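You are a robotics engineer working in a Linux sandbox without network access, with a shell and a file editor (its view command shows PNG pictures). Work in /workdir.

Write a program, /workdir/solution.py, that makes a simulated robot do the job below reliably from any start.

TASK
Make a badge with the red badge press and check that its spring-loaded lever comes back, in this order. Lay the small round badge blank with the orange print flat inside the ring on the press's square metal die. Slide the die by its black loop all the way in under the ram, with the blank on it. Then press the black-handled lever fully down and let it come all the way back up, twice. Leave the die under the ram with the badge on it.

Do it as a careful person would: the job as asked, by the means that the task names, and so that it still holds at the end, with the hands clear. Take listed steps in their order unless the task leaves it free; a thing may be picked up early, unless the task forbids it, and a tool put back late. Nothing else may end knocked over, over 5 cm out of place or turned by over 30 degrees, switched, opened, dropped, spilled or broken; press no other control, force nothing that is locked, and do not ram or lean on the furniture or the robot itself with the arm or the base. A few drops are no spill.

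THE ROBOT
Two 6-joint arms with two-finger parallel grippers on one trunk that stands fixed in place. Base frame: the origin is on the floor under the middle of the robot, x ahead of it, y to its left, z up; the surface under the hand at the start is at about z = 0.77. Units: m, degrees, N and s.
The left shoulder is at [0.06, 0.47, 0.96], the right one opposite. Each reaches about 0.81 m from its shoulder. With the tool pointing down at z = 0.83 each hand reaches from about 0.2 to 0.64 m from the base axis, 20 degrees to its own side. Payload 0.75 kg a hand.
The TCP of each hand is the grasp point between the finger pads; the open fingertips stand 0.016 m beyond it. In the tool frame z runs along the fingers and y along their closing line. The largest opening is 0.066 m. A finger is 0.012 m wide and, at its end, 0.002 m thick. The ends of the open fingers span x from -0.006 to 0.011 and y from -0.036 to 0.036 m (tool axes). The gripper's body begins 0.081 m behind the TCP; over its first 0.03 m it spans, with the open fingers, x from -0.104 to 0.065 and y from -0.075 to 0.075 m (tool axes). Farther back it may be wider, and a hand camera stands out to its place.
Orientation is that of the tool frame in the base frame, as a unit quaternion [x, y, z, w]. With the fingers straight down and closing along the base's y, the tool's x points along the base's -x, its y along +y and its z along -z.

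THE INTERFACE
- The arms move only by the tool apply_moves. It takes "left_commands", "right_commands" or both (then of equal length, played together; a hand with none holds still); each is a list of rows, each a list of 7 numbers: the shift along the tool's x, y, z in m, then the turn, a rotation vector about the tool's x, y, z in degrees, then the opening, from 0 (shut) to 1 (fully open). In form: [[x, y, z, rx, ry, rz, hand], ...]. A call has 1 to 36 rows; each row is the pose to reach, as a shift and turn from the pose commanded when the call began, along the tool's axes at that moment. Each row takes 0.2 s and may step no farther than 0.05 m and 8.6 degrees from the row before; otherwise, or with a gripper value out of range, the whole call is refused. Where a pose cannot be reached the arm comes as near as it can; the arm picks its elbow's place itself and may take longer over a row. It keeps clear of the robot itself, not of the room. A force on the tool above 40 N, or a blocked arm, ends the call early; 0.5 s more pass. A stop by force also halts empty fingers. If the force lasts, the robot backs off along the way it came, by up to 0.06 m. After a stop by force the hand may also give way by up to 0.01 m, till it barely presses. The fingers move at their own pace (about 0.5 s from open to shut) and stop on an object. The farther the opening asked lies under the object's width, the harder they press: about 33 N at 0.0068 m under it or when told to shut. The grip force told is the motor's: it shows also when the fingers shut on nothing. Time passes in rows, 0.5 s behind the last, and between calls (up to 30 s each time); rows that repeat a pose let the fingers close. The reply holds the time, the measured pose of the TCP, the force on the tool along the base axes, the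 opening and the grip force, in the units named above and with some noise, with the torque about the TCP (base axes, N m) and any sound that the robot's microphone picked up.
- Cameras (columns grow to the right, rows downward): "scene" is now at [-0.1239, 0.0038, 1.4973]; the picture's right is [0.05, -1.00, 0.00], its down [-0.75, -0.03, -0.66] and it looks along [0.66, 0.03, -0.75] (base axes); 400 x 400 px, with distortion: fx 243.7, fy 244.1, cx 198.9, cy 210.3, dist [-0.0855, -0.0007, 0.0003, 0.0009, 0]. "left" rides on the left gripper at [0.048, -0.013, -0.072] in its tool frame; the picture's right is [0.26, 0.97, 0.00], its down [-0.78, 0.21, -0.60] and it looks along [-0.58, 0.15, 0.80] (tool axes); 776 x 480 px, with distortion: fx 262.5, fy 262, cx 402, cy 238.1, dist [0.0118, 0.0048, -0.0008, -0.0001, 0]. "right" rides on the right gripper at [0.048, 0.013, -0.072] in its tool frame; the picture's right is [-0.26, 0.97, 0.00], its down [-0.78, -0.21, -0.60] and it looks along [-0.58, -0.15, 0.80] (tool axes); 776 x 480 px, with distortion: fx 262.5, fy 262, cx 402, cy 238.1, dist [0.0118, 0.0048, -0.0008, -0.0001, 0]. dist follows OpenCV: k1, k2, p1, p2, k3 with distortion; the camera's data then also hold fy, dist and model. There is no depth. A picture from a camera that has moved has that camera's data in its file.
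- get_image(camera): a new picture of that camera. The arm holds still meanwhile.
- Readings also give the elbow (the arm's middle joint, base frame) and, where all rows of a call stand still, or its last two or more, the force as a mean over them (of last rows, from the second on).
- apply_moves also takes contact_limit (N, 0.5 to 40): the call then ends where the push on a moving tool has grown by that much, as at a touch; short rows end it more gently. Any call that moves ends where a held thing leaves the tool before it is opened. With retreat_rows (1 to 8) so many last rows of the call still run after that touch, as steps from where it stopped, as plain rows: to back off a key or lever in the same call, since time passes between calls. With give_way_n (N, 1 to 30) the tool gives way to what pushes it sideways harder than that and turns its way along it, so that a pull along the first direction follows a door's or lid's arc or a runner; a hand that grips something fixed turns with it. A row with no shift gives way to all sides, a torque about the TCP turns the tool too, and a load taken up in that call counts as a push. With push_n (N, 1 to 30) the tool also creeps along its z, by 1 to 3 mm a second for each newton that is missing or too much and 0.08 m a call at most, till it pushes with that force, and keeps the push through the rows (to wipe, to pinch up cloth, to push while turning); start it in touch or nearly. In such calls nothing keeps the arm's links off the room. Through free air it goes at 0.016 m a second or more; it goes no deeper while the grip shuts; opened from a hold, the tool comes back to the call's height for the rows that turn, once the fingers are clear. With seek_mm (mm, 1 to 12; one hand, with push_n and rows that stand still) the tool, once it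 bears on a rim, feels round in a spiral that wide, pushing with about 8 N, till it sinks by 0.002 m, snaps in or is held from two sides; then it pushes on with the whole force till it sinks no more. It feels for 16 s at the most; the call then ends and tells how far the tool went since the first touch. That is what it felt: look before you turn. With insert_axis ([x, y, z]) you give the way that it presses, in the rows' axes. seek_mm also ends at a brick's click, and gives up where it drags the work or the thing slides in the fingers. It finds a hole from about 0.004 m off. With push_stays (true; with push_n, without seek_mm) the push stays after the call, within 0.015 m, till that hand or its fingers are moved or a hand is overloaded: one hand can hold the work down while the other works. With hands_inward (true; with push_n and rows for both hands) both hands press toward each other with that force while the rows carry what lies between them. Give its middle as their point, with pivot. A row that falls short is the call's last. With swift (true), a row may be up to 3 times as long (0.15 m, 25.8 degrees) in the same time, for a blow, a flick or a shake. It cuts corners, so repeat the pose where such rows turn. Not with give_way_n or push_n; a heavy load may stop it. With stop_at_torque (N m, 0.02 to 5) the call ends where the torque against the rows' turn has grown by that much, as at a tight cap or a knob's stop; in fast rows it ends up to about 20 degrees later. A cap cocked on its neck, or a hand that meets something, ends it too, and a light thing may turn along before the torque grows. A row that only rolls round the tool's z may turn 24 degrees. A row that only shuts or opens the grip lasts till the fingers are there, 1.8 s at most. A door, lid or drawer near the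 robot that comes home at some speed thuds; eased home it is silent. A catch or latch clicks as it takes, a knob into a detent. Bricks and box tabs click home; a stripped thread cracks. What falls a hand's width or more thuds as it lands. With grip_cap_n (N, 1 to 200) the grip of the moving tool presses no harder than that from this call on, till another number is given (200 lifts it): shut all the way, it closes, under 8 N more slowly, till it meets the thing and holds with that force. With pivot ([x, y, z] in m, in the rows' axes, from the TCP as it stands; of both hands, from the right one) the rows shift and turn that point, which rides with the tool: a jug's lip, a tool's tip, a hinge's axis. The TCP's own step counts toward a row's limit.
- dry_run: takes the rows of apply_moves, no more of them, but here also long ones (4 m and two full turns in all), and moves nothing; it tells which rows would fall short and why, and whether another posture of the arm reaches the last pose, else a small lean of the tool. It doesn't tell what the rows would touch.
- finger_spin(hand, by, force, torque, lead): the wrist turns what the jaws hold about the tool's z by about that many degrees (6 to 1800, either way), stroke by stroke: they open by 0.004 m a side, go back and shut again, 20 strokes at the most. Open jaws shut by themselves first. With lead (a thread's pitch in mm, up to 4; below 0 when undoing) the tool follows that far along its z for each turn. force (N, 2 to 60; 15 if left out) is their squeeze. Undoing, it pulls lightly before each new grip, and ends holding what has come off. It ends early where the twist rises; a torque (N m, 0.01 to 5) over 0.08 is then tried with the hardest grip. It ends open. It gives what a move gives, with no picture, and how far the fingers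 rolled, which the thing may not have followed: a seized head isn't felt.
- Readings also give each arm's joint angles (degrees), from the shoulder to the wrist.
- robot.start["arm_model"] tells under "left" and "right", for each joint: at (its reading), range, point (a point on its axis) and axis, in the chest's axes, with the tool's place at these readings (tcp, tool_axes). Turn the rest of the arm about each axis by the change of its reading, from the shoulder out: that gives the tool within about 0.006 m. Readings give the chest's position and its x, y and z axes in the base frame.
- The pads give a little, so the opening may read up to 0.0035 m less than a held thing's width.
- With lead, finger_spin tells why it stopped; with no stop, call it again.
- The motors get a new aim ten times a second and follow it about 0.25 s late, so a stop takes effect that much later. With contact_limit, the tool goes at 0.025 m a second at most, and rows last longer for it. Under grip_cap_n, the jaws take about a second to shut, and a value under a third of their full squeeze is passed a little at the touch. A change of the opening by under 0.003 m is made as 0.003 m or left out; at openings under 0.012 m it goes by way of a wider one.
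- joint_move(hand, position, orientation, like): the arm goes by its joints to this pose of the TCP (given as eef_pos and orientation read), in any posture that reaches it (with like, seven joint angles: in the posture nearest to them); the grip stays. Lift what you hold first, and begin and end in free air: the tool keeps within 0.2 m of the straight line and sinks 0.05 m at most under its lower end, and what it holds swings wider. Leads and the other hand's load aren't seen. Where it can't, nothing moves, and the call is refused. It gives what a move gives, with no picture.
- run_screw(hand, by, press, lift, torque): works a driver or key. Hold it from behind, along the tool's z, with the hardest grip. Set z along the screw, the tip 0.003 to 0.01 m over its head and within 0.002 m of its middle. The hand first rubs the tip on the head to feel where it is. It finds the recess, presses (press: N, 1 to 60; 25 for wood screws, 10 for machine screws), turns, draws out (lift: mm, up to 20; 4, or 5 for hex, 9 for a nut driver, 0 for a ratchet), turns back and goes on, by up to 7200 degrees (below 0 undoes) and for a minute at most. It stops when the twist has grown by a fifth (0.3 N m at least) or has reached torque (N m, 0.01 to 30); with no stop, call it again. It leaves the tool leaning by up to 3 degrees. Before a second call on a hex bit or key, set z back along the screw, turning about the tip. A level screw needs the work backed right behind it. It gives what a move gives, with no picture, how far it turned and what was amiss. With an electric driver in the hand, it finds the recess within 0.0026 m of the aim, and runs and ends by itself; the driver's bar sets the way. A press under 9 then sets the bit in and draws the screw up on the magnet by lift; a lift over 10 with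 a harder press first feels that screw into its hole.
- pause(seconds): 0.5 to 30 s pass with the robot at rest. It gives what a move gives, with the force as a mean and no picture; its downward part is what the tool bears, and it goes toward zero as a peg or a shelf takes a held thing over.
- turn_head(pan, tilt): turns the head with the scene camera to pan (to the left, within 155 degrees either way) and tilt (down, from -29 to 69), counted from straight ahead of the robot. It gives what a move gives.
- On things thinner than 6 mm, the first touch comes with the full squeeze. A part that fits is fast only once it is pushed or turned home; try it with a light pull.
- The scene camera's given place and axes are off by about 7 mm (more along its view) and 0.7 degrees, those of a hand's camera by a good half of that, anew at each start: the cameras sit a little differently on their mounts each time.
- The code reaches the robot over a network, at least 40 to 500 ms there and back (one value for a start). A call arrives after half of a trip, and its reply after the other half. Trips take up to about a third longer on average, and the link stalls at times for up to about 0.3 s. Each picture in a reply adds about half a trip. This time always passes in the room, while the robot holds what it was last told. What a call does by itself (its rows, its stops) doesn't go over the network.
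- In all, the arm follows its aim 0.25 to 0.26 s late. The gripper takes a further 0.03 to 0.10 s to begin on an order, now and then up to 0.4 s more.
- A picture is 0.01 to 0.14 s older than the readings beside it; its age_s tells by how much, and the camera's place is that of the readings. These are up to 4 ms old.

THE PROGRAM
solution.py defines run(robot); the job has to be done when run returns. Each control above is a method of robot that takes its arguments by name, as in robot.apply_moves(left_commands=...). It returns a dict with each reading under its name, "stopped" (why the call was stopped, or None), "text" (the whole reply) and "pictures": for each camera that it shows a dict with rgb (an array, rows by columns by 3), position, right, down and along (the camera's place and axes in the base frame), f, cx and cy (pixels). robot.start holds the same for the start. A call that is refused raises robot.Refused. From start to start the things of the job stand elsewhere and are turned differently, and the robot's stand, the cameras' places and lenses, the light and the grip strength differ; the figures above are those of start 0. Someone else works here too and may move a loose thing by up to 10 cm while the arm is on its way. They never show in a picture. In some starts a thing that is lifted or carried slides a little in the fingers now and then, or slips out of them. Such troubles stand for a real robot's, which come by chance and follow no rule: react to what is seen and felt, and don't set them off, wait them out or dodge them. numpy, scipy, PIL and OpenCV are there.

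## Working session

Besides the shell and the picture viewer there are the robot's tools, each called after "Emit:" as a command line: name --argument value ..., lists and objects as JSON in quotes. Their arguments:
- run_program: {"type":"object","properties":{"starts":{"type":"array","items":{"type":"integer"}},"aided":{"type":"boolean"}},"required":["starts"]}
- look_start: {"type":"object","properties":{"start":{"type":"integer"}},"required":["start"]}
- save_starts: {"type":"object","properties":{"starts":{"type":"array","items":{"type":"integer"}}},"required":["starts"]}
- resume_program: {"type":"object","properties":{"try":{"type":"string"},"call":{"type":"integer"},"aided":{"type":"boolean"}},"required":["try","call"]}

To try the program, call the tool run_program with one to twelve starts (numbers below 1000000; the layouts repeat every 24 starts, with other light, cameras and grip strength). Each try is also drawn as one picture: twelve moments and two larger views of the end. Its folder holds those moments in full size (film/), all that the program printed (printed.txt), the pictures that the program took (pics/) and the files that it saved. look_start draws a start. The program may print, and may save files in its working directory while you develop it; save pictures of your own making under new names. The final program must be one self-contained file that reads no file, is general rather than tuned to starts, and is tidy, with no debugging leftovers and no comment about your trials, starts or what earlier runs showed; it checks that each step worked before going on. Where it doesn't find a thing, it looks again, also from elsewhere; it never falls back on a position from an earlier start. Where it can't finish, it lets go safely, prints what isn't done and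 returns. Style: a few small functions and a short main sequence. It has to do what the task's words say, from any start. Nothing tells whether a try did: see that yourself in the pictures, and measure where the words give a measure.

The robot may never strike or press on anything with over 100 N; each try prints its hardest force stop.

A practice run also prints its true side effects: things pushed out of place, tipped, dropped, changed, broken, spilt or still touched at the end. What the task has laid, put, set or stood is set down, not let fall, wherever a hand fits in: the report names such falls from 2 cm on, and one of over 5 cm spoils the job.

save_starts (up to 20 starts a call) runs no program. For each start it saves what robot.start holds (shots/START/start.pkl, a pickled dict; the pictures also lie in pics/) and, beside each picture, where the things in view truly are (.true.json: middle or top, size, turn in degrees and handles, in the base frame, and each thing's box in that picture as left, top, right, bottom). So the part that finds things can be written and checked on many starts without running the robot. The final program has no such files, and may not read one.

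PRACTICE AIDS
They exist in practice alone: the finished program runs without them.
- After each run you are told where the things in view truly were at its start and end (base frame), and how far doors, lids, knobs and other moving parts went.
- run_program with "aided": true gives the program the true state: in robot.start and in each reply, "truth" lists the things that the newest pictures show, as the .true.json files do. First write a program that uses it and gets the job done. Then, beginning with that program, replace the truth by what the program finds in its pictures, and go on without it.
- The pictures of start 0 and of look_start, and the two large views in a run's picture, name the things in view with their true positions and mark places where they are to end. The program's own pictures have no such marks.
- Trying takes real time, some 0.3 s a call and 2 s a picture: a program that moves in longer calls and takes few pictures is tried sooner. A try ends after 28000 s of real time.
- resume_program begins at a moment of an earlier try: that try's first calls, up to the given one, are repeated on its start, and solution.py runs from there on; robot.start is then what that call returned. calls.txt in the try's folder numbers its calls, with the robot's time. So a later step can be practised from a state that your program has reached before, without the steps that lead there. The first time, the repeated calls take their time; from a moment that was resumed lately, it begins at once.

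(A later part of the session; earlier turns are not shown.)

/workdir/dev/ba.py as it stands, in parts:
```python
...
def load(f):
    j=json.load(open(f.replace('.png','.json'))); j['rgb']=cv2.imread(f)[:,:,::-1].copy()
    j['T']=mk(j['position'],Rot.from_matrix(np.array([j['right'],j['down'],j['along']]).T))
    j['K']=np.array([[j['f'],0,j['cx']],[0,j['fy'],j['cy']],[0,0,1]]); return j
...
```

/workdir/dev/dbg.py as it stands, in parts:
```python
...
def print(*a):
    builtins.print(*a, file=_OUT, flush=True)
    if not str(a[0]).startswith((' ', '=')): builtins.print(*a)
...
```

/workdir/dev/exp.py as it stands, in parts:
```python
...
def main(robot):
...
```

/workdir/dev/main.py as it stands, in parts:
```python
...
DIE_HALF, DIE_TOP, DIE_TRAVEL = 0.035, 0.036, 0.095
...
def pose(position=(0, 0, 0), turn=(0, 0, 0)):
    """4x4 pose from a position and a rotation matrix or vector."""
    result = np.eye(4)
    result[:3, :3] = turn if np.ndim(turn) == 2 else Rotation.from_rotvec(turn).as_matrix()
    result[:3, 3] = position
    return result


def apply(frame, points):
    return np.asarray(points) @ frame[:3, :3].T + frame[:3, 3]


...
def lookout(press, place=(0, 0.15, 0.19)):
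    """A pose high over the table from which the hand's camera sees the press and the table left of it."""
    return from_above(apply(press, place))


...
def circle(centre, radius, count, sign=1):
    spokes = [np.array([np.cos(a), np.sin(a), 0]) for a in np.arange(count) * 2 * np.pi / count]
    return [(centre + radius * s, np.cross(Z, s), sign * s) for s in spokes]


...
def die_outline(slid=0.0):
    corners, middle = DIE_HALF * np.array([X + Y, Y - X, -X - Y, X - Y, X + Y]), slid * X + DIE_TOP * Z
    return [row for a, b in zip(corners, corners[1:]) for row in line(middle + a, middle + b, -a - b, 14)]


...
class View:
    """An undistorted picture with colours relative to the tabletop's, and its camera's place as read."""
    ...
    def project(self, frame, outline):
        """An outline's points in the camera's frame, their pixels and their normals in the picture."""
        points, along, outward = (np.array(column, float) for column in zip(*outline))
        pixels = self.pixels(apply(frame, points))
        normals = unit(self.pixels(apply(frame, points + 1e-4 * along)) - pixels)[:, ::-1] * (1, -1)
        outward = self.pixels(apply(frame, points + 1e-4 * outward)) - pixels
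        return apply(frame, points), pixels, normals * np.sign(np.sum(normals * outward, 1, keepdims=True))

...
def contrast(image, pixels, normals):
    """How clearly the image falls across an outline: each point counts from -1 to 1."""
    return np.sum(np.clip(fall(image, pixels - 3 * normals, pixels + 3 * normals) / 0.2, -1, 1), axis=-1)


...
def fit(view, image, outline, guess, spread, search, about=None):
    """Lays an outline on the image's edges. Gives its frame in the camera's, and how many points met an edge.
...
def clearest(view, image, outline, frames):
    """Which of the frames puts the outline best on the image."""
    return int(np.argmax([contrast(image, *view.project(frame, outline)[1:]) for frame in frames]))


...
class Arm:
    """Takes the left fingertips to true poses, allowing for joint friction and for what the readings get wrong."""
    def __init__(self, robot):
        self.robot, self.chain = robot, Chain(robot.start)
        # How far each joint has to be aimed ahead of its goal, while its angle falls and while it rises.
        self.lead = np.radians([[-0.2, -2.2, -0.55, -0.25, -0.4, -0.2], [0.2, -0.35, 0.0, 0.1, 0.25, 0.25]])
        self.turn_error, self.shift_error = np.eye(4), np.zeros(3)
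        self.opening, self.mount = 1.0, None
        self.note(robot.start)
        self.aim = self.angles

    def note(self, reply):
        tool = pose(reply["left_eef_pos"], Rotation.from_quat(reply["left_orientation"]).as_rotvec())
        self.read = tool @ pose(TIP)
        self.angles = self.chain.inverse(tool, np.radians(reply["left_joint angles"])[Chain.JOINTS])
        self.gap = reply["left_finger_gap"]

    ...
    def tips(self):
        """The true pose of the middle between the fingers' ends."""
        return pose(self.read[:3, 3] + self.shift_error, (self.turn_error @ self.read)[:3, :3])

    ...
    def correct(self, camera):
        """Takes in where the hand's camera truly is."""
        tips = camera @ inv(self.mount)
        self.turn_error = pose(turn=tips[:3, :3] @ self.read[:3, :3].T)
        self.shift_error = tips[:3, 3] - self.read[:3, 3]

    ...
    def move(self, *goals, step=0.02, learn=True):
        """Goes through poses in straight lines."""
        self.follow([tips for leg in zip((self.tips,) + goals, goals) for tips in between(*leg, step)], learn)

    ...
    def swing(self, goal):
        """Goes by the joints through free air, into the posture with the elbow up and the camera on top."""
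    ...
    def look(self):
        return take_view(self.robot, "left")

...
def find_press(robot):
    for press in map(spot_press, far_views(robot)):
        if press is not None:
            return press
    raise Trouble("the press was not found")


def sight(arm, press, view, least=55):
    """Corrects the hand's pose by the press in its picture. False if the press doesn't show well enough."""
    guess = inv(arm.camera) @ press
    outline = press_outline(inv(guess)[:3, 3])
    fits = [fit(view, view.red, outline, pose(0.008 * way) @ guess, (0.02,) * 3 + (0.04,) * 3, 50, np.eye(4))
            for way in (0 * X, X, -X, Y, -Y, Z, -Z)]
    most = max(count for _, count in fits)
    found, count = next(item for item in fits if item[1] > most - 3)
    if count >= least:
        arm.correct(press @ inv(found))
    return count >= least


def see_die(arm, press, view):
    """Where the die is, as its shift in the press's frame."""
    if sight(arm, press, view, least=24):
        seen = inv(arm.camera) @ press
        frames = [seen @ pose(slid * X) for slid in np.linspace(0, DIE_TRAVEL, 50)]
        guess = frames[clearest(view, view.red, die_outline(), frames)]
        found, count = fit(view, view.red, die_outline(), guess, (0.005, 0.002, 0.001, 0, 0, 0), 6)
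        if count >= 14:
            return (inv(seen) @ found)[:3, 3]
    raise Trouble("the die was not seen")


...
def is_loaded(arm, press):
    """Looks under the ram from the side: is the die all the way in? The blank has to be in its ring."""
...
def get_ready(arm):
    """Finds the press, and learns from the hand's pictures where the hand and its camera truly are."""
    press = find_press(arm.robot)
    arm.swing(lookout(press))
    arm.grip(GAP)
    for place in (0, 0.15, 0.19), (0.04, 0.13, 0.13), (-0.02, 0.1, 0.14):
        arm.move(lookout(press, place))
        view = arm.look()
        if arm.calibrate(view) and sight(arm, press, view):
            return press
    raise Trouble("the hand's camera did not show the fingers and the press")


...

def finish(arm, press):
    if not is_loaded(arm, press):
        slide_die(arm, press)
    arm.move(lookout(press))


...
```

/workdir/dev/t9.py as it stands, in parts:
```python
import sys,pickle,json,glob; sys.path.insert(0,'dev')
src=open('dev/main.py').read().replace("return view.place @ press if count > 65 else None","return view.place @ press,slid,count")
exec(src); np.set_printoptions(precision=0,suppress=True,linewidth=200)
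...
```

```bash
cd /workdir; cp dev/main.py dev/main_v3.py; python - <<'EOF'
import re
p='dev/main.py'; s=open(p).read()
def rep(a,b):
    global s
    assert s.count(a)==1,(a,s.count(a)); s=s.replace(a,b)
rep("""    fits = [fit(view, view.red, outline, pose(0.008 * way) @ guess, (0.02,) * 3 + (0.04,) * 3, 50, np.eye(4))
            for way in (0 * X, X, -X, Y, -Y, Z, -Z)]
""","""    shifts = [depth * Z + 0.01 * way for depth in (0, 0.02, -0.02) for way in (0 * X, X, -X, Y, -Y)]
    fits = [fit(view, view.red, outline, pose(shift) @ guess, (0.02,) * 3 + (0.04,) * 3, 50, np.eye(4))
            for shift in shifts]
""")
rep("        if count >= 14:\n","        if count >= 10:\n")
rep("""    press = find_press(arm.robot)
    arm.swing(lookout(press))
""","""    press = find_press(arm.robot)
    arm.trust_readings()
    arm.swing(lookout(press))
""")
rep("""        self.turn_error, self.shift_error = np.eye(4), np.zeros(3)
        self.opening, self.mount = 1.0, None
        self.note(robot.start)
        self.aim = self.angles
""","""        self.opening, self.mount = 1.0, None
        self.trust_readings()
        self.note(robot.start)
        self.aim = self.angles

    def trust_readings(self):
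        self.turn_error, self.shift_error = np.eye(4), np.zeros(3)
""")
rep("""def finish(arm, press):
    if not is_loaded(arm, press):
""","""def finish(arm, press):
    arm.move(lookout(press))
    sight(arm, press, arm.look())
    if not is_loaded(arm, press):
""")
open(p,'w').write(s)
EOF
cat > dev/t21.py <<'EOF'
import sys,pickle,numpy as np
sys.path.insert(0,'dev')
from main import *
np.set_printoptions(precision=1,suppress=True)
class A: pass
for a in sys.argv[1:]:
    r,ids=a.split(':'); L=pickle.load(open(f'runs/{r}/log.pkl','rb'))
    for i in map(int,ids.split(',')):
        e=L[i][1]; v=View(e['picture']); arm=Arm.__new__(Arm); arm.read=e['read']; arm.mount=e['mount']; arm.correct(e['tips']@e['mount']); press=e['press']
        ok=sight(arm,press,v); print(r,i,ok,(arm.tips-e['tips'])[:3,3]*1000,apply(inv(press),arm.tips[:3,3])*1000,end=' ')
        try: print(see_die(arm,press,v)*1000)
        except Trouble as t: print(t)
EOF
python dev/t21.py 017_start21:17,21,22,24,25,26 017_start17:12
```

```text
017_start21 17 True [-3.1  2.5 -0.4] [ 46.4  73.3 101.5] [93.9  0.5  1.2]
017_start21 21 True [-14.7   1.  -17.9] [36.6 70.8 83.8] [93.4  0.2  0.3]
017_start21 22 True [ 20.4  -7.7 -31. ] [ 18.9 141.4 158.9] [93.8 -0.5  0.2]
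017_start21 24 True [ 21.4  -6.  -30.4] [ 23.7 143.4 162. ] [94.  -0.6  0.2]
017_start21 25 False [0. 0. 0.] [ 37.7 130.3 126.2] [93.  -1.   0.2]
017_start21 26 True [ 22.4  -2.1 -31.6] [  2.6  97.6 108.4] the die was not seen
017_start17 12 False [0. 0. 0.] [-41.   -5.2  28.7] [ 6.4 -0.  -0.1]
```

```bash
cd /workdir; cat > dev/t22.py <<'EOF'
import sys,pickle,numpy as np,cv2
sys.path.insert(0,'dev')
from main import *
np.set_printoptions(precision=1,suppress=True,linewidth=200)
ims=[]
for a in sys.argv[1:]:
    r,ids=a.split(':'); L=pickle.load(open(f'runs/{r}/log.pkl','rb'))
    for i in map(int,ids.split(',')):
        e=L[i][1]; v=View(e['picture']); arm=Arm.__new__(Arm); arm.read=e['read']; arm.mount=e['mount']; arm.correct(e['tips']@e['mount']); press=e['press']
        ok=sight(arm,press,v,24); seen=inv(arm.camera)@press
        print(ok,(arm.tips-e['tips'])[:3,3]*1000)
        S=np.linspace(0,DIE_TRAVEL,50); c=np.array([contrast(v.red,*v.project(seen@pose(s*X),die_outline())[1:]) for s in S]); print(c)
        im=cv2.cvtColor(np.clip(np.nan_to_num(v.red,nan=-0.1)*400+40,0,255).astype(np.uint8),cv2.COLOR_GRAY2BGR)
        tr=[t for t in e['truth'] if t.get('moves')=='slides'][0]['now']
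        for s,col in ((S[c.argmax()],(0,0,255)),(tr,(0,255,0))):
            for px in v.project(seen@pose(s*X),die_outline())[1]: cv2.circle(im,tuple((px+.5).astype(int)),2,col,-1)
        ims.append(im)
if len(ims)%2: ims.append(ims[0]*0)
cv2.imwrite('dev/o.png',np.vstack([np.hstack(ims[i:i+2]) for i in range(0,len(ims),2)]))
EOF
python dev/t22.py 017_start17:12,16
```

```text
True [-0.3 -0.9  0.7]
[10.  10.8 11.1 12.  13.7 10.5 12.  10.3 11.   8.8 11.6 10.9 10.5  9.8  8.9  9.2  8.6  7.9  8.   6.9  7.1  6.1  8.1  5.8  1.1  3.2  3.2  3.7  3.9  4.8  3.4  2.3  2.9 -0.2 -1.1 -0.1  0.3  0.1 -0.
 -0.8 -1.8  0.8  0.4  0.4  1.1  2.   0.5  1.  -7.8 -0.1]
True [-0.1 -1.5  0.4]
[ 8.6  8.1  7.6  7.8  6.3  6.8  7.3  8.7  9.6 10.6 11.8 10.2  9.7 10.8 11.4 13.  13.1 11.5 12.9 12.  12.3 12.4 15.6 20.  13.9 14.3 13.6 13.1 13.1 12.  12.1 11.3 10.8 10.9 12.2  8.5  5.6  7.9  7.8
  7.4  8.7  8.1  7.3  6.1  5.7  4.9  3.2  5.1  4.7  4.4]
```

View /workdir/dev/o.png

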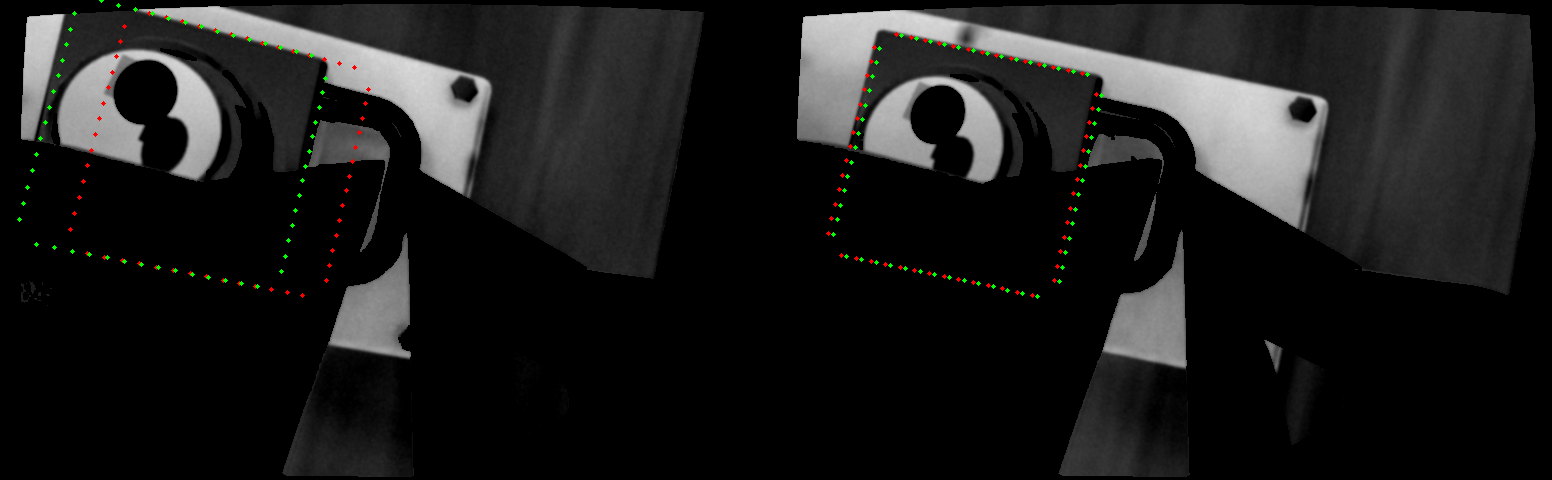

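```bash
cd /workdir; cat > dev/t23.py <<'EOF'
import sys,pickle,re,numpy as np,cv2
cv2.setNumThreads(1)
sys.path.insert(0,'dev')
from main import *
from multiprocessing import Pool
def a(v,seen,n):
    frames=[seen@pose(s*X) for s in np.linspace(0,DIE_TRAVEL,n)]
    return fit(v,v.red,die_outline(),frames[clearest(v,v.red,die_outline(),frames)],(0.005,0.002,0.001,0,0,0),6)
def b(v,seen,n):
    return max((fit(v,v.red,die_outline(),seen@pose(s*X),(0.005,0.002,0.001,0,0,0),6) for s in np.linspace(0,DIE_TRAVEL,n)),key=lambda o:o[1])
S={'c50':lambda v,s:a(v,s,50),'c191':lambda v,s:a(v,s,191),'f20':lambda v,s:b(v,s,20),'f32':lambda v,s:b(v,s,32)}
def job(r):
    out=[]; L=pickle.load(open(f'{r}/log.pkl','rb')); txt=open(f'{r}/debug.txt').read()
    for m in re.finditer(r' look #(\d+) left\n  sight[^\n]*\n(  see_die|\w+: the die was not seen)',txt):
        i=int(m[1]); e=L[i][1]; v=View(e['picture']); arm=Arm.__new__(Arm); arm.read=e['read']; arm.mount=e['mount']; arm.correct(e['tips']@e['mount']); press=e['press']
        if not sight(arm,press,v,24): print('no sight',r,i); continue
        seen=inv(arm.camera)@press; tr=[t for t in e['truth'] if t.get('moves')=='slides']
        if not tr: continue
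        for k,s in S.items():
            f,c=s(v,seen); out.append((k,((inv(seen)@f)[0,3]-tr[0]['now'])*1000,c,r,i,tr[0]['now']))
    return out
if __name__=='__main__':
    with Pool() as p: R=sum(p.map(job,sys.argv[1:]),[])
    for k in S:
        x=[r for r in R if r[0]==k]; e=np.array([r[1:3] for r in x])
        print(k,len(e),'err',np.percentile(e[:,0],(0,5,50,95,100)).round(1),'count',np.percentile(e[:,1],(0,5,50)).round(), [(round(r[1],1),round(r[2]),r[3][5:],r[4]) for r in x if abs(r[1])>2.5])
        print('   in:',np.percentile([r[1] for r in x if r[5]>0.09],(0,10,50,90,100)).round(1))
EOF
OMP_NUM_THREADS=1 timeout 570 python dev/t23.py runs/017_start* runs/016_start*
```

```text
c50 144 err [-14.3  -1.    0.3   1.    1.6] count [13. 18. 27.] [(np.float64(-14.3), 13, '017_start17', 12)]
   in: [-1.6 -1.2 -0.8 -0.3  1.6]
c191 144 err [-1.6 -1.   0.3  1.   1.6] count [15. 18. 27.] []
   in: [-1.6 -1.2 -0.8 -0.3  1.6]
f20 144 err [-67.2  -1.1   0.3   1.    1.6] count [15. 19. 27.] [(np.float64(-24.6), 20, '017_start17', 17), (np.float64(-67.2), 17, '017_start20', 19), (np.float64(-8.3), 25, '016_start4', 17), (np.float64(-8.6), 22, '016_start6', 22), (np.float64(-9.7), 18, '016_start6', 26)]
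   in: [-67.2  -8.9  -0.9  -0.4   1.6]
f32 144 err [-67.2  -7.9   0.3   1.    1.6] count [15. 20. 27.] [(np.float64(-14.9), 21, '017_start0', 16), (np.float64(-10.7), 21, '017_start17', 17), (np.float64(-8.0), 27, '017_start19', 12), (np.float64(-9.1), 26, '017_start20', 15), (np.float64(-67.2), 17, '017_start20', 19), (np.float64(-8.2), 25, '016_start4', 17), (np.float64(-7.9), 18, '016_start4', 21), (np.float64(-8.6), 23, '016_start6', 22), (np.float64(-16.7), 23, '016_start6', 26)]
   in: [-67.2 -11.9  -1.   -0.5   1.6]
```

```bash
cd /workdir; python - <<'EOF'
p='dev/main.py'; s=open(p).read()
def rep(a,b):
    global s
    assert s.count(a)==1,(a,s.count(a)); s=s.replace(a,b)
rep("for slid in np.linspace(0, DIE_TRAVEL, 50)]","for slid in np.linspace(0, DIE_TRAVEL, 191)]")
rep("        if count >= 10:\n","        if count >= 12:\n")
open(p,'w').write(s)
EOF
cat dev/main.py dev/dbg.py > solution.py; python -c "import solution"; rm -f debug.txt
```

```text
(no output)
```

Emit:
run_program --starts '[1001,1002,1003,1004,1005,1006,1007,1008,1009,1010,1011,1012]' --aided true

```text
start 1001: the program ran to its end; ended at 215 s after 83 calls; force stops 0; side effects: none; picture: runs/018_start1001/film.png
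truly, at the start (base frame, m): badge blank middle [0.527, 0.265, 0.774], turned -77.0 degrees; badge die top [0.47, 0.0, 0.806], turned -90.0 degrees; badge die middle [0.464, 0.0, 0.798], slid to 0.0 (shut 0.0, open 0.095); badge press lever middle [0.559, 0.0, 0.955], turned to -0.0 degrees (shut 0.0, open 60.0); taper candle middle [0.633, -0.405, 1.103], turned 90.0 degrees; taper candle middle [0.73, -0.39, 1.148], turned 90.0 degrees; taper candle middle [0.744, -0.487, 1.103], turned 90.0 degrees
truly, at the end (base frame, m): badge blank middle [0.565, 0.0, 0.811], turned -105.0 degrees; badge die top [0.564, -0.001, 0.806], turned -90.0 degrees; badge die middle [0.559, -0.001, 0.798], slid to 0.0934 (shut 0.0, open 0.095); badge press lever middle [0.56, -0.001, 0.955], turned to -0.0 degrees (shut 0.0, open 60.0); badge press middle [0.526, -0.001, 0.832], turned -90.0 degrees; taper candle middle [0.633, -0.405, 1.103], turned 90.0 degrees; taper candle middle [0.73, -0.39, 1.148], turned 90.0 degrees; taper candle middle [0.744, -0.487, 1.103], turned 90.0 degrees
truly, parts that move: badge die slides from 0 (shut) to 95 (open) mm: 0 at the start, 0 to 95 on the way, 93.4 at the end; badge press lever turns from 0 (shut) to 60 (open) degrees: -0 at the start, -0 to 56.2 on the way, -0 at the end
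Done: the badge is on the die under the ram, and the lever came back up twice.

start 1002: the program ran to its end; ended at 194 s after 89 calls; force stops 0; side effects: none; picture: runs/018_start1002/film.png
truly, at the start (base frame, m): badge blank middle [0.548, 0.227, 0.774], turned -175.0 degrees; badge die top [0.47, 0.0, 0.806], turned -90.0 degrees; badge die middle [0.464, 0.0, 0.798], slid to 0.0 (shut 0.0, open 0.095); badge press lever middle [0.559, 0.0, 0.955], turned to -0.0 degrees (shut 0.0, open 60.0); taper candle middle [0.633, -0.405, 1.103], turned 90.0 degrees; taper candle middle [0.73, -0.39, 1.148], turned 90.0 degrees; taper candle middle [0.744, -0.487, 1.103], turned 90.0 degrees
truly, at the end (base frame, m): badge blank middle [0.563, -0.002, 0.811], turned 161.0 degrees; badge die top [0.564, 0.0, 0.806], turned -90.0 degrees; badge die middle [0.558, 0.0, 0.798], slid to 0.0939 (shut 0.0, open 0.095); badge press lever middle [0.559, 0.0, 0.955], turned to -0.0 degrees (shut 0.0, open 60.0); badge press middle [0.525, 0.0, 0.832], turned -90.0 degrees; taper candle middle [0.633, -0.405, 1.103], turned 90.0 degrees; taper candle middle [0.73, -0.39, 1.148], turned 90.0 degrees
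truly, parts that move: badge die slides from 0 (shut) to 95 (open) mm: 0 at the start, 0 to 95 on the way, 93.9 at the end; badge press lever turns from 0 (shut) to 60 (open) degrees: -0 at the start, -0 to 56.2 on the way, -0 at the end
Done: the badge is on the die under the ram, and the lever came back up twice.

start 1003: the program ran to its end; ended at 224 s after 99 calls; force stops 0; side effects: none; picture: runs/018_start1003/film.png
truly, at the start (base frame, m): badge blank middle [0.66, 0.167, 0.774], turned 114.0 degrees; badge die top [0.52, 0.0, 0.806], turned -90.0 degrees; badge die middle [0.514, 0.0, 0.798], slid to 0.0 (shut 0.0, open 0.095); badge press lever middle [0.609, 0.0, 0.955], turned to -0.0 degrees (shut 0.0, open 60.0)
truly, at the end (base frame, m): badge blank middle [0.61, 0.003, 0.811], turned 94.0 degrees; badge die top [0.611, 0.003, 0.806], turned -92.0 degrees; badge die middle [0.605, 0.003, 0.798], slid to 0.0943 (shut 0.0, open 0.095); badge press lever middle [0.605, 0.003, 0.955], turned to -0.0 degrees (shut 0.0, open 60.0); badge press middle [0.572, 0.005, 0.832], turned -92.0 degrees
truly, parts that move: badge die slides from 0 (shut) to 95 (open) mm: 0 at the start, 0 to 95 on the way, 94.3 at the end; badge press lever turns from 0 (shut) to 60 (open) degrees: -0 at the start, -0 to 56 on the way, -0 at the end
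lay_blank: the blank is no longer where it was
Done: the badge is on the die under the ram, and the lever came back up twice.

start 1004: the program ran to its end; ended at 217 s after 100 calls; force stops 0; side effects: none; picture: runs/018_start1004/film.png
truly, at the start (base frame, m): badge blank middle [0.613, 0.238, 0.774], turned 55.0 degrees; badge die top [0.47, 0.05, 0.806], turned -90.0 degrees; badge die middle [0.464, 0.05, 0.798], slid to 0.0 (shut 0.0, open 0.095); badge press lever middle [0.559, 0.05, 0.955], turned to -0.0 degrees (shut 0.0, open 60.0); taper candle middle [0.633, -0.355, 1.103], turned 90.0 degrees
truly, at the end (base frame, m): badge blank middle [0.556, 0.056, 0.811], turned 28.0 degrees; badge die top [0.554, 0.057, 0.806], turned -95.0 degrees; badge die middle [0.548, 0.058, 0.798], slid to 0.094 (shut 0.0, open 0.095); badge press lever middle [0.549, 0.058, 0.955], turned to -0.0 degrees (shut 0.0, open 60.0); badge press middle [0.515, 0.061, 0.832], turned -95.0 degrees; taper candle middle [0.633, -0.355, 1.103], turned 90.0 degrees
truly, parts that move: badge die slides from 0 (shut) to 95 (open) mm: 0 at the start, 0 to 95 on the way, 94 at the end; badge press lever turns from 0 (shut) to 60 (open) degrees: -0 at the start, -0 to 56 on the way, -0 at the end
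Done: the badge is on the die under the ram, and the lever came back up twice.

start 1005: the program ran to its end; ended at 188 s after 81 calls; force stops 1, the hardest at 40 N; side effects: none; picture: runs/018_start1005/film.png
truly, at the start (base frame, m): badge blank middle [0.553, 0.185, 0.774], turned 176.0 degrees; badge die top [0.47, 0.0, 0.806], turned -90.0 degrees; badge die middle [0.464, 0.0, 0.798], slid to 0.0 (shut 0.0, open 0.095); badge press lever middle [0.559, 0.0, 0.955], turned to -0.0 degrees (shut 0.0, open 60.0)
truly, at the end (base frame, m): badge blank middle [0.565, 0.0, 0.811], turned 157.0 degrees; badge die top [0.564, 0.0, 0.806], turned -90.0 degrees; badge die middle [0.558, 0.0, 0.798], slid to 0.0935 (shut 0.0, open 0.095); badge press lever middle [0.559, 0.0, 0.955], turned to -0.0 degrees (shut 0.0, open 60.0); badge press middle [0.525, 0.0, 0.832], turned -90.0 degrees
truly, parts that move: badge die slides from 0 (shut) to 95 (open) mm: 0 at the start, 0 to 95 on the way, 93.5 at the end; badge press lever turns from 0 (shut) to 60 (open) degrees: -0 at the start, -0 to 56 on the way, -0 at the end
Done: the badge is on the die under the ram, and the lever came back up twice.

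start 1006: the program ran to its end; ended at 186 s after 80 calls; force stops 0; side effects: none; picture: runs/018_start1006/film.png
truly, at the start (base frame, m): badge blank middle [0.666, 0.209, 0.774], turned -75.0 degrees; badge die top [0.52, 0.0, 0.806], turned -90.0 degrees; badge die middle [0.514, 0.0, 0.798], slid to 0.0 (shut 0.0, open 0.095); badge press lever middle [0.609, 0.0, 0.955], turned to -0.0 degrees (shut 0.0, open 60.0)
truly, at the end (base frame, m): badge blank middle [0.613, 0.001, 0.811], turned -98.0 degrees; badge die top [0.614, 0.0, 0.806], turned -90.0 degrees; badge die middle [0.608, 0.0, 0.798], slid to 0.0936 (shut 0.0, open 0.095); badge press lever middle [0.609, 0.0, 0.955], turned to -0.0 degrees (shut 0.0, open 60.0); badge press middle [0.575, 0.0, 0.832], turned -90.0 degrees
truly, parts that move: badge die slides from 0 (shut) to 95 (open) mm: 0 at the start, 0 to 95 on the way, 93.6 at the end; badge press lever turns from 0 (shut) to 60 (open) degrees: -0 at the start, -0 to 56.1 on the way, -0 at the end
Done: the badge is on the die under the ram, and the lever came back up twice.

start 1007: the program ran to its end; ended at 194 s after 93 calls; force stops 0; side effects: none; picture: runs/018_start1007/film.png
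truly, at the start (base frame, m): badge blank middle [0.537, 0.242, 0.774], turned 1.0 degrees; badge die top [0.47, 0.05, 0.806], turned -90.0 degrees; badge die middle [0.464, 0.05, 0.798], slid to 0.0 (shut 0.0, open 0.095); badge press lever middle [0.559, 0.05, 0.955], turned to -0.0 degrees (shut 0.0, open 60.0); taper candle middle [0.633, -0.355, 1.103], turned 90.0 degrees; taper candle middle [0.73, -0.34, 1.148], turned 90.0 degrees
truly, at the end (base frame, m): badge blank middle [0.557, 0.057, 0.811], turned -23.0 degrees; badge die top [0.556, 0.056, 0.806], turned -94.0 degrees; badge die middle [0.55, 0.056, 0.798], slid to 0.0939 (shut 0.0, open 0.095); badge press lever middle [0.551, 0.056, 0.955], turned to -0.0 degrees (shut 0.0, open 60.0); badge press middle [0.517, 0.058, 0.832], turned -94.0 degrees; taper candle middle [0.633, -0.355, 1.103], turned 90.0 degrees
truly, parts that move: badge die slides from 0 (shut) to 95 (open) mm: 0 at the start, 0 to 95 on the way, 93.9 at the end; badge press lever turns from 0 (shut) to 60 (open) degrees: -0 at the start, -0 to 56.1 on the way, -0 at the end
Done: the badge is on the die under the ram, and the lever came back up twice.

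start 1008: the program ran to its end; ended at 188 s after 77 calls; force stops 0; side effects: none; picture: runs/018_start1008/film.png
truly, at the start (base frame, m): badge blank middle [0.634, 0.186, 0.774], turned -56.0 degrees; badge die top [0.47, 0.0, 0.806], turned -90.0 degrees; badge die middle [0.464, 0.0, 0.798], slid to 0.0 (shut 0.0, open 0.095); badge press lever middle [0.559, 0.0, 0.955], turned to -0.0 degrees (shut 0.0, open 60.0)
truly, at the end (base frame, m): badge blank middle [0.569, -0.002, 0.811], turned -78.0 degrees; badge die top [0.566, -0.002, 0.806], turned -90.0 degrees; badge die middle [0.56, -0.002, 0.798], slid to 0.0942 (shut 0.0, open 0.095); badge press lever middle [0.56, -0.002, 0.955], turned to -0.0 degrees (shut 0.0, open 60.0); badge press middle [0.527, -0.002, 0.832], turned -90.0 degrees
truly, parts that move: badge die slides from 0 (shut) to 95 (open) mm: 0 at the start, 0 to 95 on the way, 94.2 at the end; badge press lever turns from 0 (shut) to 60 (open) degrees: -0 at the start, -0 to 56.1 on the way, -0 at the end
Done: the badge is on the die under the ram, and the lever came back up twice.

start 1009: the program ran to its end; ended at 203 s after 82 calls; force stops 0; side effects: none; picture: runs/018_start1009/film.png
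truly, at the start (base frame, m): badge blank middle [0.589, 0.192, 0.774], turned -153.0 degrees; badge die top [0.47, 0.05, 0.806], turned -90.0 degrees; badge die middle [0.464, 0.05, 0.798], slid to 0.0 (shut 0.0, open 0.095); badge press lever middle [0.559, 0.05, 0.955], turned to -0.0 degrees (shut 0.0, open 60.0); taper candle middle [0.633, -0.355, 1.103], turned 90.0 degrees; taper candle middle [0.73, -0.34, 1.148], turned 90.0 degrees; taper candle middle [0.744, -0.437, 1.103], turned 90.0 degrees
truly, at the end (base frame, m): badge blank middle [0.564, 0.051, 0.811], turned -174.0 degrees; badge die top [0.564, 0.05, 0.806], turned -90.0 degrees; badge die middle [0.558, 0.05, 0.798], slid to 0.0942 (shut 0.0, open 0.095); badge press lever middle [0.559, 0.05, 0.955], turned to -0.0 degrees (shut 0.0, open 60.0); badge press middle [0.525, 0.05, 0.832], turned -90.0 degrees; taper candle middle [0.633, -0.355, 1.103], turned 90.0 degrees; taper candle middle [0.73, -0.34, 1.148], turned 90.0 degrees; taper candle middle [0.744, -0.437, 1.103], turned 90.0 degrees
truly, parts that move: badge die slides from 0 (shut) to 95 (open) mm: 0 at the start, 0 to 95 on the way, 94.2 at the end; badge press lever turns from 0 (shut) to 60 (open) degrees: -0 at the start, -0 to 56.1 on the way, -0 at the end
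Done: the badge is on the die under the ram, and the lever came back up twice.

start 1010: the program ran to its end; ended at 182 s after 80 calls; force stops 1, the hardest at 40 N; side effects: none; picture: runs/018_start1010/film.png
truly, at the start (base frame, m): badge blank middle [0.518, 0.092, 0.774], turned 12.0 degrees; badge die top [0.47, 0.0, 0.806], turned -90.0 degrees; badge die middle [0.464, 0.0, 0.798], slid to 0.0 (shut 0.0, open 0.095); badge press lever middle [0.559, 0.0, 0.955], turned to -0.0 degrees (shut 0.0, open 60.0)
truly, at the end (base frame, m): badge blank middle [0.564, 0.0, 0.811], turned 2.0 degrees; badge die top [0.565, 0.0, 0.806], turned -90.0 degrees; badge die middle [0.559, 0.0, 0.798], slid to 0.0942 (shut 0.0, open 0.095); badge press lever middle [0.559, 0.0, 0.955], turned to -0.0 degrees (shut 0.0, open 60.0); badge press middle [0.525, 0.0, 0.832], turned -90.0 degrees
truly, parts that move: badge die slides from 0 (shut) to 95 (open) mm: 0 at the start, 0 to 95 on the way, 94.2 at the end; badge press lever turns from 0 (shut) to 60 (open) degrees: -0 at the start, -0 to 56.2 on the way, -0 at the end
Done: the badge is on the die under the ram, and the lever came back up twice.

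start 1011: the program ran to its end; ended at 213 s after 91 calls; force stops 0; side effects: none; picture: runs/018_start1011/film.png
truly, at the start (base frame, m): badge blank middle [0.594, 0.197, 0.774], turned -30.0 degrees; badge die top [0.47, 0.0, 0.806], turned -90.0 degrees; badge die middle [0.464, 0.0, 0.798], slid to 0.0 (shut 0.0, open 0.095); badge press lever middle [0.559, 0.0, 0.955], turned to -0.0 degrees (shut 0.0, open 60.0)
truly, at the end (base frame, m): badge blank middle [0.557, 0.004, 0.811], turned -47.0 degrees; badge die top [0.556, 0.006, 0.806], turned -94.0 degrees; badge die middle [0.55, 0.006, 0.798], slid to 0.0935 (shut 0.0, open 0.095); badge press lever middle [0.551, 0.006, 0.955], turned to -0.0 degrees (shut 0.0, open 60.0); badge press middle [0.518, 0.008, 0.832], turned -94.0 degrees
truly, parts that move: badge die slides from 0 (shut) to 95 (open) mm: 0 at the start, 0 to 94.2 on the way, 93.5 at the end; badge press lever turns from 0 (shut) to 60 (open) degrees: -0 at the start, -0 to 56 on the way, -0 at the end
Done: the badge is on the die under the ram, and the lever came back up twice.

start 1012: the program ran to its end; ended at 185 s after 75 calls; force stops 0; side effects: none; picture: runs/018_start1012/film.png
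truly, at the start (base frame, m): badge blank middle [0.585, 0.172, 0.774], turned 147.0 degrees; badge die top [0.47, 0.05, 0.806], turned -90.0 degrees; badge die middle [0.464, 0.05, 0.798], slid to 0.0 (shut 0.0, open 0.095); badge press lever middle [0.559, 0.05, 0.955], turned to -0.0 degrees (shut 0.0, open 60.0); taper candle middle [0.633, -0.355, 1.103], turned 90.0 degrees; taper candle middle [0.73, -0.34, 1.148], turned 90.0 degrees
truly, at the end (base frame, m): badge blank middle [0.564, 0.049, 0.811], turned 130.0 degrees; badge die top [0.565, 0.049, 0.806], turned -90.0 degrees; badge die middle [0.56, 0.049, 0.798], slid to 0.0944 (shut 0.0, open 0.095); badge press lever middle [0.56, 0.049, 0.955], turned to -0.0 degrees (shut 0.0, open 60.0); badge press middle [0.526, 0.049, 0.832], turned -90.0 degrees; taper candle middle [0.633, -0.355, 1.103], turned 90.0 degrees; taper candle middle [0.73, -0.34, 1.148], turned 90.0 degrees
truly, parts that move: badge die slides from 0 (shut) to 95 (open) mm: 0 at the start, 0 to 95 on the way, 94.4 at the end; badge press lever turns from 0 (shut) to 60 (open) degrees: -0 at the start, -0 to 56 on the way, -0 at the end
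Done: the badge is on the die under the ram, and the lever came back up twice.
```

```bash
cd /workdir; for s in 1005 1010; do grep -n -B7 -A3 -i 'force\|blocked' runs/018_start$s/debug.txt | cut -c1-230; echo; done; for s in 1004 1011; do echo $s; grep -E '^==|TRUE' runs/018_start$s/debug.txt | sed -n '/slide_die/,$p' | sed 's/blank.*//' | cut -c1-130 | head -42; done
```

```text
109-  hand_angle [] 5.6
110-   t 111 tips [-34.8 -16.4  91.5] gap 66.0 F [ 5. -5. 12.] TRUE die [566.   0.] 0.0 slid 95.0 lever 54.9 blank [94.  0. 42.] tilt 1 
111-  hand_angle [] 3.4
112-   t 112 tips [-34.5 -18.2  87.8] gap 66.0 F [ 2. -1. 15.] TRUE die [566.   0.] 0.0 slid 95.0 lever 55.8 blank [95.  0. 41.] tilt 1 
113-  hand_angle [] 2.3
114-   t 113 tips [-33.9 -20.8  86.7] gap 66.1 F [ 2. -1. 17.] TRUE die [566.   0.] 0.0 slid 95.0 lever 56.0 blank [95.  0. 41.] tilt 0 
115-  hand_angle [] 1.8
116:   t 114 tips [-32.1 -24.   91. ] gap 66.0 F [-0. -1.  2.] TRUE die [565.   0.] 0.0 slid 93.9 lever 54.9 blank [93.9  0.  41. ] tilt 0 stopped in row 2 (left hand): the force on the tool passed its limit at 40 N (the readings 
117-  hand_angle [] 2.9
118-   t 122 tips [ 40.1 -38.1 282.7] gap 66.0 F [-12.  12.   2.] TRUE die [565.   0.] 0.0 slid 93.9 lever -0.0 blank [93.9  0.  41. ] tilt 0 
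119-   t 124 tips [ 55.4 -37.8 291.2] gap 66.0 F [-14.  12.   2.] TRUE die [565.   0.] 0.0 slid 93.9 lever -0.0 blank [93.9  0.  41. ] tilt 0 

104-  hand_angle [] 5.8
105-   t 106 tips [-40.1 -15.2  96.3] gap 66.0 F [ 7. -3. 10.] TRUE die [566.   0.] 0.0 slid 95.0 lever 55.4 blank [93.  0. 41.] tilt 1 
106-  hand_angle [] 4.8
107-   t 107 tips [-39.  -17.6  92.5] gap 66.0 F [ 1.  0. 14.] TRUE die [566.   0.] 0.0 slid 95.0 lever 55.9 blank [93.  0. 41.] tilt 1 
108-  hand_angle [] 3.6
109-   t 108 tips [-37.7 -19.1  90.9] gap 66.0 F [-3.  1. 19.] TRUE die [566.   0.] 0.0 slid 95.0 lever 56.2 blank [94.  0. 41.] tilt 0 
110-  hand_angle [] 3.1
111:   t 109 tips [-36.5 -22.   92.6] gap 66.0 F [-2.  1.  1.] TRUE die [565.   0.] 0.0 slid 94.3 lever 55.6 blank [93.3  0.  41. ] tilt 1 stopped in row 2 (left hand): the force on the tool passed its limit at 40 N (the readings 
112-  hand_angle [] 3.4
113-   t 117 tips [ 45.8 -37.6 289. ] gap 66.0 F [-16.  12.   2.] TRUE die [565.   0.] 0.0 slid 94.2 lever -0.0 blank [93.2  0.  41. ] tilt 0 
114-   t 119 tips [ 56.2 -37.3 293.7] gap 66.0 F [-16.  11.   2.] TRUE die [565.   0.] 0.0 slid 94.2 lever -0.0 blank [93.2  0.  41. ] tilt 0 

1004
== slide_die
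   t 75 tips [ 1.8  4.1 79.3] gap 26.1 F [ 14. -10.  -7.] TRUE die [470.  50.] 0.0 slid 0.0 lever -0.0 
   t 79 tips [-57.4  -7.5  89.9] gap 26.1 F [-13.  10.   2.] TRUE die [470.  50.] 0.0 slid 0.0 lever -0.0 
   t 81 tips [-58.8  -6.2  49. ] gap 26.1 F [ 4. -1.  6.] TRUE die [470.  50.] 0.0 slid 0.0 lever -0.0 
   t 83 tips [-59.7  -7.8  45.7] gap 26.1 F [-14.  10.   4.] TRUE die [470.  50.] 0.0 slid 0.0 lever -0.0 
   t 84 tips [-57.8  -8.3  33.8] gap 26.1 F [-11.   9.   5.] TRUE die [470.  50.] 0.0 slid 0.0 lever -0.0 
   t 87 tips [-57.2  -9.   33.5] gap 9.9 F [-13.  10.   6.] TRUE die [474.  50.] 0.0 slid 4.2 lever -0.0 
   t 88 tips [-38.5  -8.8  33.3] gap 9.9 F [-14.  13.   8.] TRUE die [493.  50.] 0.0 slid 23.0 lever -0.0 
   t 93 tips [ 34.3 -10.4  31.2] gap 10.4 F [-19.  13.  11.] TRUE die [565.  50.] 0.0 slid 95.0 lever -0.0 
   t 94 tips [39.9 -8.7 32.9] gap 26.1 F [-14.   9.   7.] TRUE die [565.  50.] 0.0 slid 95.0 lever -0.0 
   t 99 tips [-37.1  -7.1  89.6] gap 26.1 F [11. -9. -7.] TRUE die [565.  50.] 0.0 slid 95.0 lever -0.0 
== is_loaded
   t 102 tips [ 49.1  66.9 101. ] gap 26.1 F [-18.   8.  -0.] TRUE die [565.  50.] 0.0 slid 95.0 lever -0.0 
   t 105 tips [ 48.4  69.2 100.4] gap 66.1 F [-16.   9.   1.] TRUE die [565.  50.] 0.0 slid 95.0 lever -0.0 
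   t 112 tips [ 33.2  56.9 238.3] gap 66.1 F [16. -7. -4.] TRUE die [565.  50.] 0.0 slid 95.0 lever -0.0 
   t 116 tips [ -2.9  45.5 343. ] gap 66.1 F [15. -6. -4.] TRUE die [565.  50.] 0.0 slid 95.0 lever -0.0 
== work_lever
   t 122 tips [ 55.6 -36.6 277.4] gap 66.1 F [-15.  11.   2.] TRUE die [565.  50.] 0.0 slid 95.0 lever -0.0 
   t 130 tips [-30.1 -18.1 123.2] gap 66.1 F [11. -4. 19.] TRUE die [565.  50.] 0.0 slid 95.0 lever 46.4 
   t 131 tips [-30.6 -18.4 116.1] gap 66.1 F [ 8. -1. 21.] TRUE die [565.  50.] 0.0 slid 95.0 lever 48.3 
   t 132 tips [-30.2 -20.5 109.5] gap 66.1 F [ 6. -5. 23.] TRUE die [565.  50.] 0.0 slid 95.0 lever 49.9 
   t 134 tips [-30.6 -20.8 100.8] gap 66.1 F [ 0. -1. 23.] TRUE die [565.  50.] 0.0 slid 95.0 lever 52.3 
   t 135 tips [-29.3 -23.1  95. ] gap 66.1 F [ 4. -3. 23.] TRUE die [565.  50.] 0.0 slid 95.0 lever 53.7 
   t 136 tips [-27.9 -24.1  90.4] gap 66.1 F [ 2. -2. 24.] TRUE die [565.  50.] 0.0 slid 95.0 lever 55.1 
   t 137 tips [-25.4 -25.   89.4] gap 66.1 F [ 4. -6. 27.] TRUE die [565.  50.] 0.0 slid 95.0 lever 55.6 
   t 138 tips [-25.  -25.7  88.3] gap 66.1 F [-10.   2.  34.] TRUE die [565.  50.] 0.0 slid 95.0 lever 56.0 
   t 146 tips [ 33.3 -30.8 272.6] gap 66.1 F [-1.  4.  0.] TRUE die [560.  54.] -3.0 slid 94.3 lever 1.6 
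   t 149 tips [ 58.  -36.4 278.9] gap 66.1 F [-16.  10.   1.] TRUE die [560.  54.] -3.0 slid 94.3 lever -0.0 
   t 150 tips [ 58.2 -36.5 279.1] gap 66.1 F [-15.   8.   1.] TRUE die [560.  54.] -3.0 slid 94.3 lever -0.0 
   t 155 tips [ -3.4  42.5 342. ] gap 66.1 F [14. -6. -3.] TRUE die [560.  54.] -3.0 slid 94.3 lever -0.0 
== work_lever
   t 162 tips [ 56.7 -37.6 278. ] gap 66.1 F [-15.  11.   2.] TRUE die [560.  54.] -3.0 slid 94.3 lever -0.0 
   t 169 tips [-29.2 -18.6 124.1] gap 66.1 F [ 9. -3. 21.] TRUE die [560.  54.] -3.0 slid 94.3 lever 45.4 
   t 170 tips [-30.3 -18.3 114.6] gap 66.1 F [10. -4. 20.] TRUE die [560.  54.] -3.0 slid 94.3 lever 47.9 
   t 172 tips [-30.1 -20.5 108.4] gap 66.1 F [ 7. -4. 22.] TRUE die [560.  54.] -3.0 slid 94.3 lever 49.4 
   t 173 tips [-29.4 -21.7 102.8] gap 66.1 F [ 6. -4. 23.] TRUE die [560.  54.] -3.0 slid 94.3 lever 50.9 
   t 174 tips [-28.3 -22.8  95.7] gap 66.1 F [ 6. -5. 22.] TRUE die [560.  54.] -3.0 slid 94.3 lever 53.0 
   t 175 tips [-27.4 -22.8  89.3] gap 66.1 F [ 2. -5. 24.] TRUE die [560.  54.] -3.0 slid 94.3 lever 54.9 
   t 176 tips [-25.8 -23.6  87.4] gap 66.1 F [ 0. -3. 28.] TRUE die [560.  54.] -3.0 slid 94.5 lever 55.5 
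   t 177 tips [-24.2 -24.9  86.4] gap 66.1 F [-10.   5.  32.] TRUE die [560.  54.] -3.0 slid 94.8 lever 56.0 
   t 185 tips [ 35.6 -33.7 271.2] gap 66.1 F [-1.  3. -4.] TRUE die [554.  57.] -5.0 slid 94.0 lever 0.0 
   t 188 tips [ 57.8 -36.1 278.9] gap 66.1 F [-16.   9.  -1.] TRUE die [554.  57.] -5.0 slid 94.0 lever -0.0 
1011
== slide_die
   t 68 tips [ 0.5  0.5 79. ] gap 25.5 F [ 15. -14.  -6.] TRUE die [470.   0.] 0.0 slid 0.0 lever -0.0 
   t 71 tips [-59.4  -8.8  94.6] gap 25.5 F [-13.  15.   1.] TRUE die [470.   0.] 0.0 slid 0.0 lever -0.0 
   t 74 tips [-60.6  -4.9  50.3] gap 25.5 F [ 2. -3.  6.] TRUE die [470.   0.] 0.0 slid 0.0 lever -0.0 
   t 76 tips [-59.9  -5.8  45.8] gap 25.5 F [-14.  12.   4.] TRUE die [470.   0.] 0.0 slid 0.0 lever -0.0 
   t 76 tips [-59.4  -6.9  46.7] gap 25.5 F [-14.  14.   4.] TRUE die [470.   0.] 0.0 slid 0.0 lever -0.0 
   t 78 tips [-56.7 -10.5  31.6] gap 25.5 F [-10.  12.   7.] TRUE die [470.   0.] 0.0 slid 0.0 lever -0.0 
   t 81 tips [-55.9 -11.4  30.1] gap 10.0 F [-11.  11.   6.] TRUE die [476.   0.] 0.0 slid 6.2 lever -0.0 
   t 82 tips [-40.7 -12.8  30.7] gap 10.0 F [-5.  3.  2.] TRUE die [492.   0.] 0.0 slid 21.7 lever -0.0 
   t 86 tips [ 32.2 -17.5  31.8] gap 10.0 F [-13.   6.   7.] TRUE die [564.   0.] 0.0 slid 93.7 lever -0.0 
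   t 88 tips [ 37.5 -15.4  33.3] gap 26.3 F [-10.   6.   6.] TRUE die [564.   0.] 0.0 slid 93.9 lever -0.0 
   t 92 tips [-39.3  -8.1  87.3] gap 26.3 F [ 8. -8. -8.] TRUE die [564.   0.] 0.0 slid 93.9 lever -0.0 
== is_loaded
   t 95 tips [ 51.1  66.8 107.8] gap 26.3 F [-2. -0. -9.] TRUE die [564.   0.] 0.0 slid 93.9 lever -0.0 
   t 97 tips [ 46.8  69.9 112.4] gap 65.9 F [ 4. -4. -6.] TRUE die [564.   0.] 0.0 slid 93.9 lever -0.0 
   t 105 tips [ 31.1  57.7 243.3] gap 65.9 F [ 1. -3.  6.] TRUE die [564.   0.] 0.0 slid 93.9 lever -0.0 
   t 109 tips [ -2.9  44.7 342.3] gap 65.9 F [14. -8. -4.] TRUE die [564.   0.] 0.0 slid 93.9 lever -0.0 
== work_lever
   t 115 tips [ 58.3 -37.3 273.1] gap 65.9 F [-16.  15.   2.] TRUE die [564.   0.] 0.0 slid 93.9 lever -0.0 
   t 123 tips [-32.2 -18.7 116.8] gap 66.2 F [ 8. -2. 18.] TRUE die [564.   0.] 0.0 slid 93.9 lever 45.8 
   t 124 tips [-31.8 -18.5 110.5] gap 66.2 F [ 6. -1. 17.] TRUE die [564.   0.] 0.0 slid 93.9 lever 47.6 
   t 125 tips [-31.3 -19.5 105.5] gap 66.2 F [ 7. -3. 19.] TRUE die [564.   0.] 0.0 slid 93.9 lever 49.6 
   t 126 tips [-31.2 -20.1  99.8] gap 66.2 F [ 6. -3. 20.] TRUE die [564.   0.] 0.0 slid 93.9 lever 51.4 
   t 128 tips [-30.2 -20.7  94.2] gap 66.2 F [ 5. -1. 20.] TRUE die [564.   0.] 0.0 slid 93.9 lever 53.4 
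   t 129 tips [-29.5 -22.   88.7] gap 66.2 F [-3.  4. 24.] TRUE die [564.   0.] 0.0 slid 93.9 lever 55.2 
   t 130 tips [-27.7 -23.9  88. ] gap 66.2 F [-3.  3. 25.] TRUE die [564.   0.] 0.0 slid 94.2 lever 55.7 
   t 131 tips [-25.8 -26.1  88.2] gap 66.2 F [-9.  7. 30.] TRUE die [564.   0.] 0.0 slid 94.2 lever 56.0 
   t 139 tips [ 25.  -33.9 265. ] gap 65.9 F [-10.  10.   1.] TRUE die [561.   3.] -2.0 slid 93.6 lever -0.0 
   t 142 tips [ 59.5 -37.3 276.4] gap 65.9 F [-16.  13.   2.] TRUE die [561.   3.] -2.0 slid 93.6 lever -0.0 
   t 143 tips [ 59.8 -37.3 276.4] gap 65.9 F [-14.  11.   2.] TRUE die [561.   3.] -2.0 slid 93.6 lever -0.0 
   t 149 tips [ -1.7  44.  341.7] gap 65.9 F [16. -9. -4.] TRUE die [561.   3.] -2.0 slid 93.6 lever -0.0 
== work_lever
   t 155 tips [ 57.5 -36.2 278.1] gap 65.9 F [-16.  14.  -0.] TRUE die [561.   3.] -2.0 slid 93.6 lever -0.0 
   t 163 tips [-32.5 -19.  113.6] gap 66.2 F [ 8. -1. 17.] TRUE die [561.   3.] -2.0 slid 93.6 lever 45.9 
   t 164 tips [-31.5 -19.1 107.5] gap 66.2 F [ 9. -3. 16.] TRUE die [561.   3.] -2.0 slid 93.6 lever 47.6 
   t 165 tips [-31.5 -19.9 101.5] gap 66.2 F [ 8. -6. 18.] TRUE die [561.   3.] -2.0 slid 93.6 lever 49.6 
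   t 166 tips [-30.9 -20.5  96.5] gap 66.2 F [ 7. -4. 18.] TRUE die [561.   3.] -2.0 slid 93.6 lever 51.3 
   t 168 tips [-29.9 -21.   90.6] gap 66.2 F [ 4. -4. 20.] TRUE die [561.   3.] -2.0 slid 93.6 lever 53.3 
   t 169 tips [-29.  -22.2  85.3] gap 66.2 F [ 4. -2. 20.] TRUE die [561.   3.] -2.0 slid 93.6 lever 55.1 
   t 170 tips [-28.1 -25.1  83.5] gap 66.2 F [ 2. -3. 22.] TRUE die [561.   3.] -2.0 slid 93.9 lever 55.6 
   t 171 tips [-26.5 -25.9  83.6] gap 66.2 F [-7.  3. 29.] TRUE die [561.   3.] -2.0 slid 94.2 lever 56.0 
   t 179 tips [ 28.7 -35.4 271.2] gap 65.9 F [-6.  6. -4.] TRUE die [556.   6.] -4.0 slid 93.5 lever -0.0 
```

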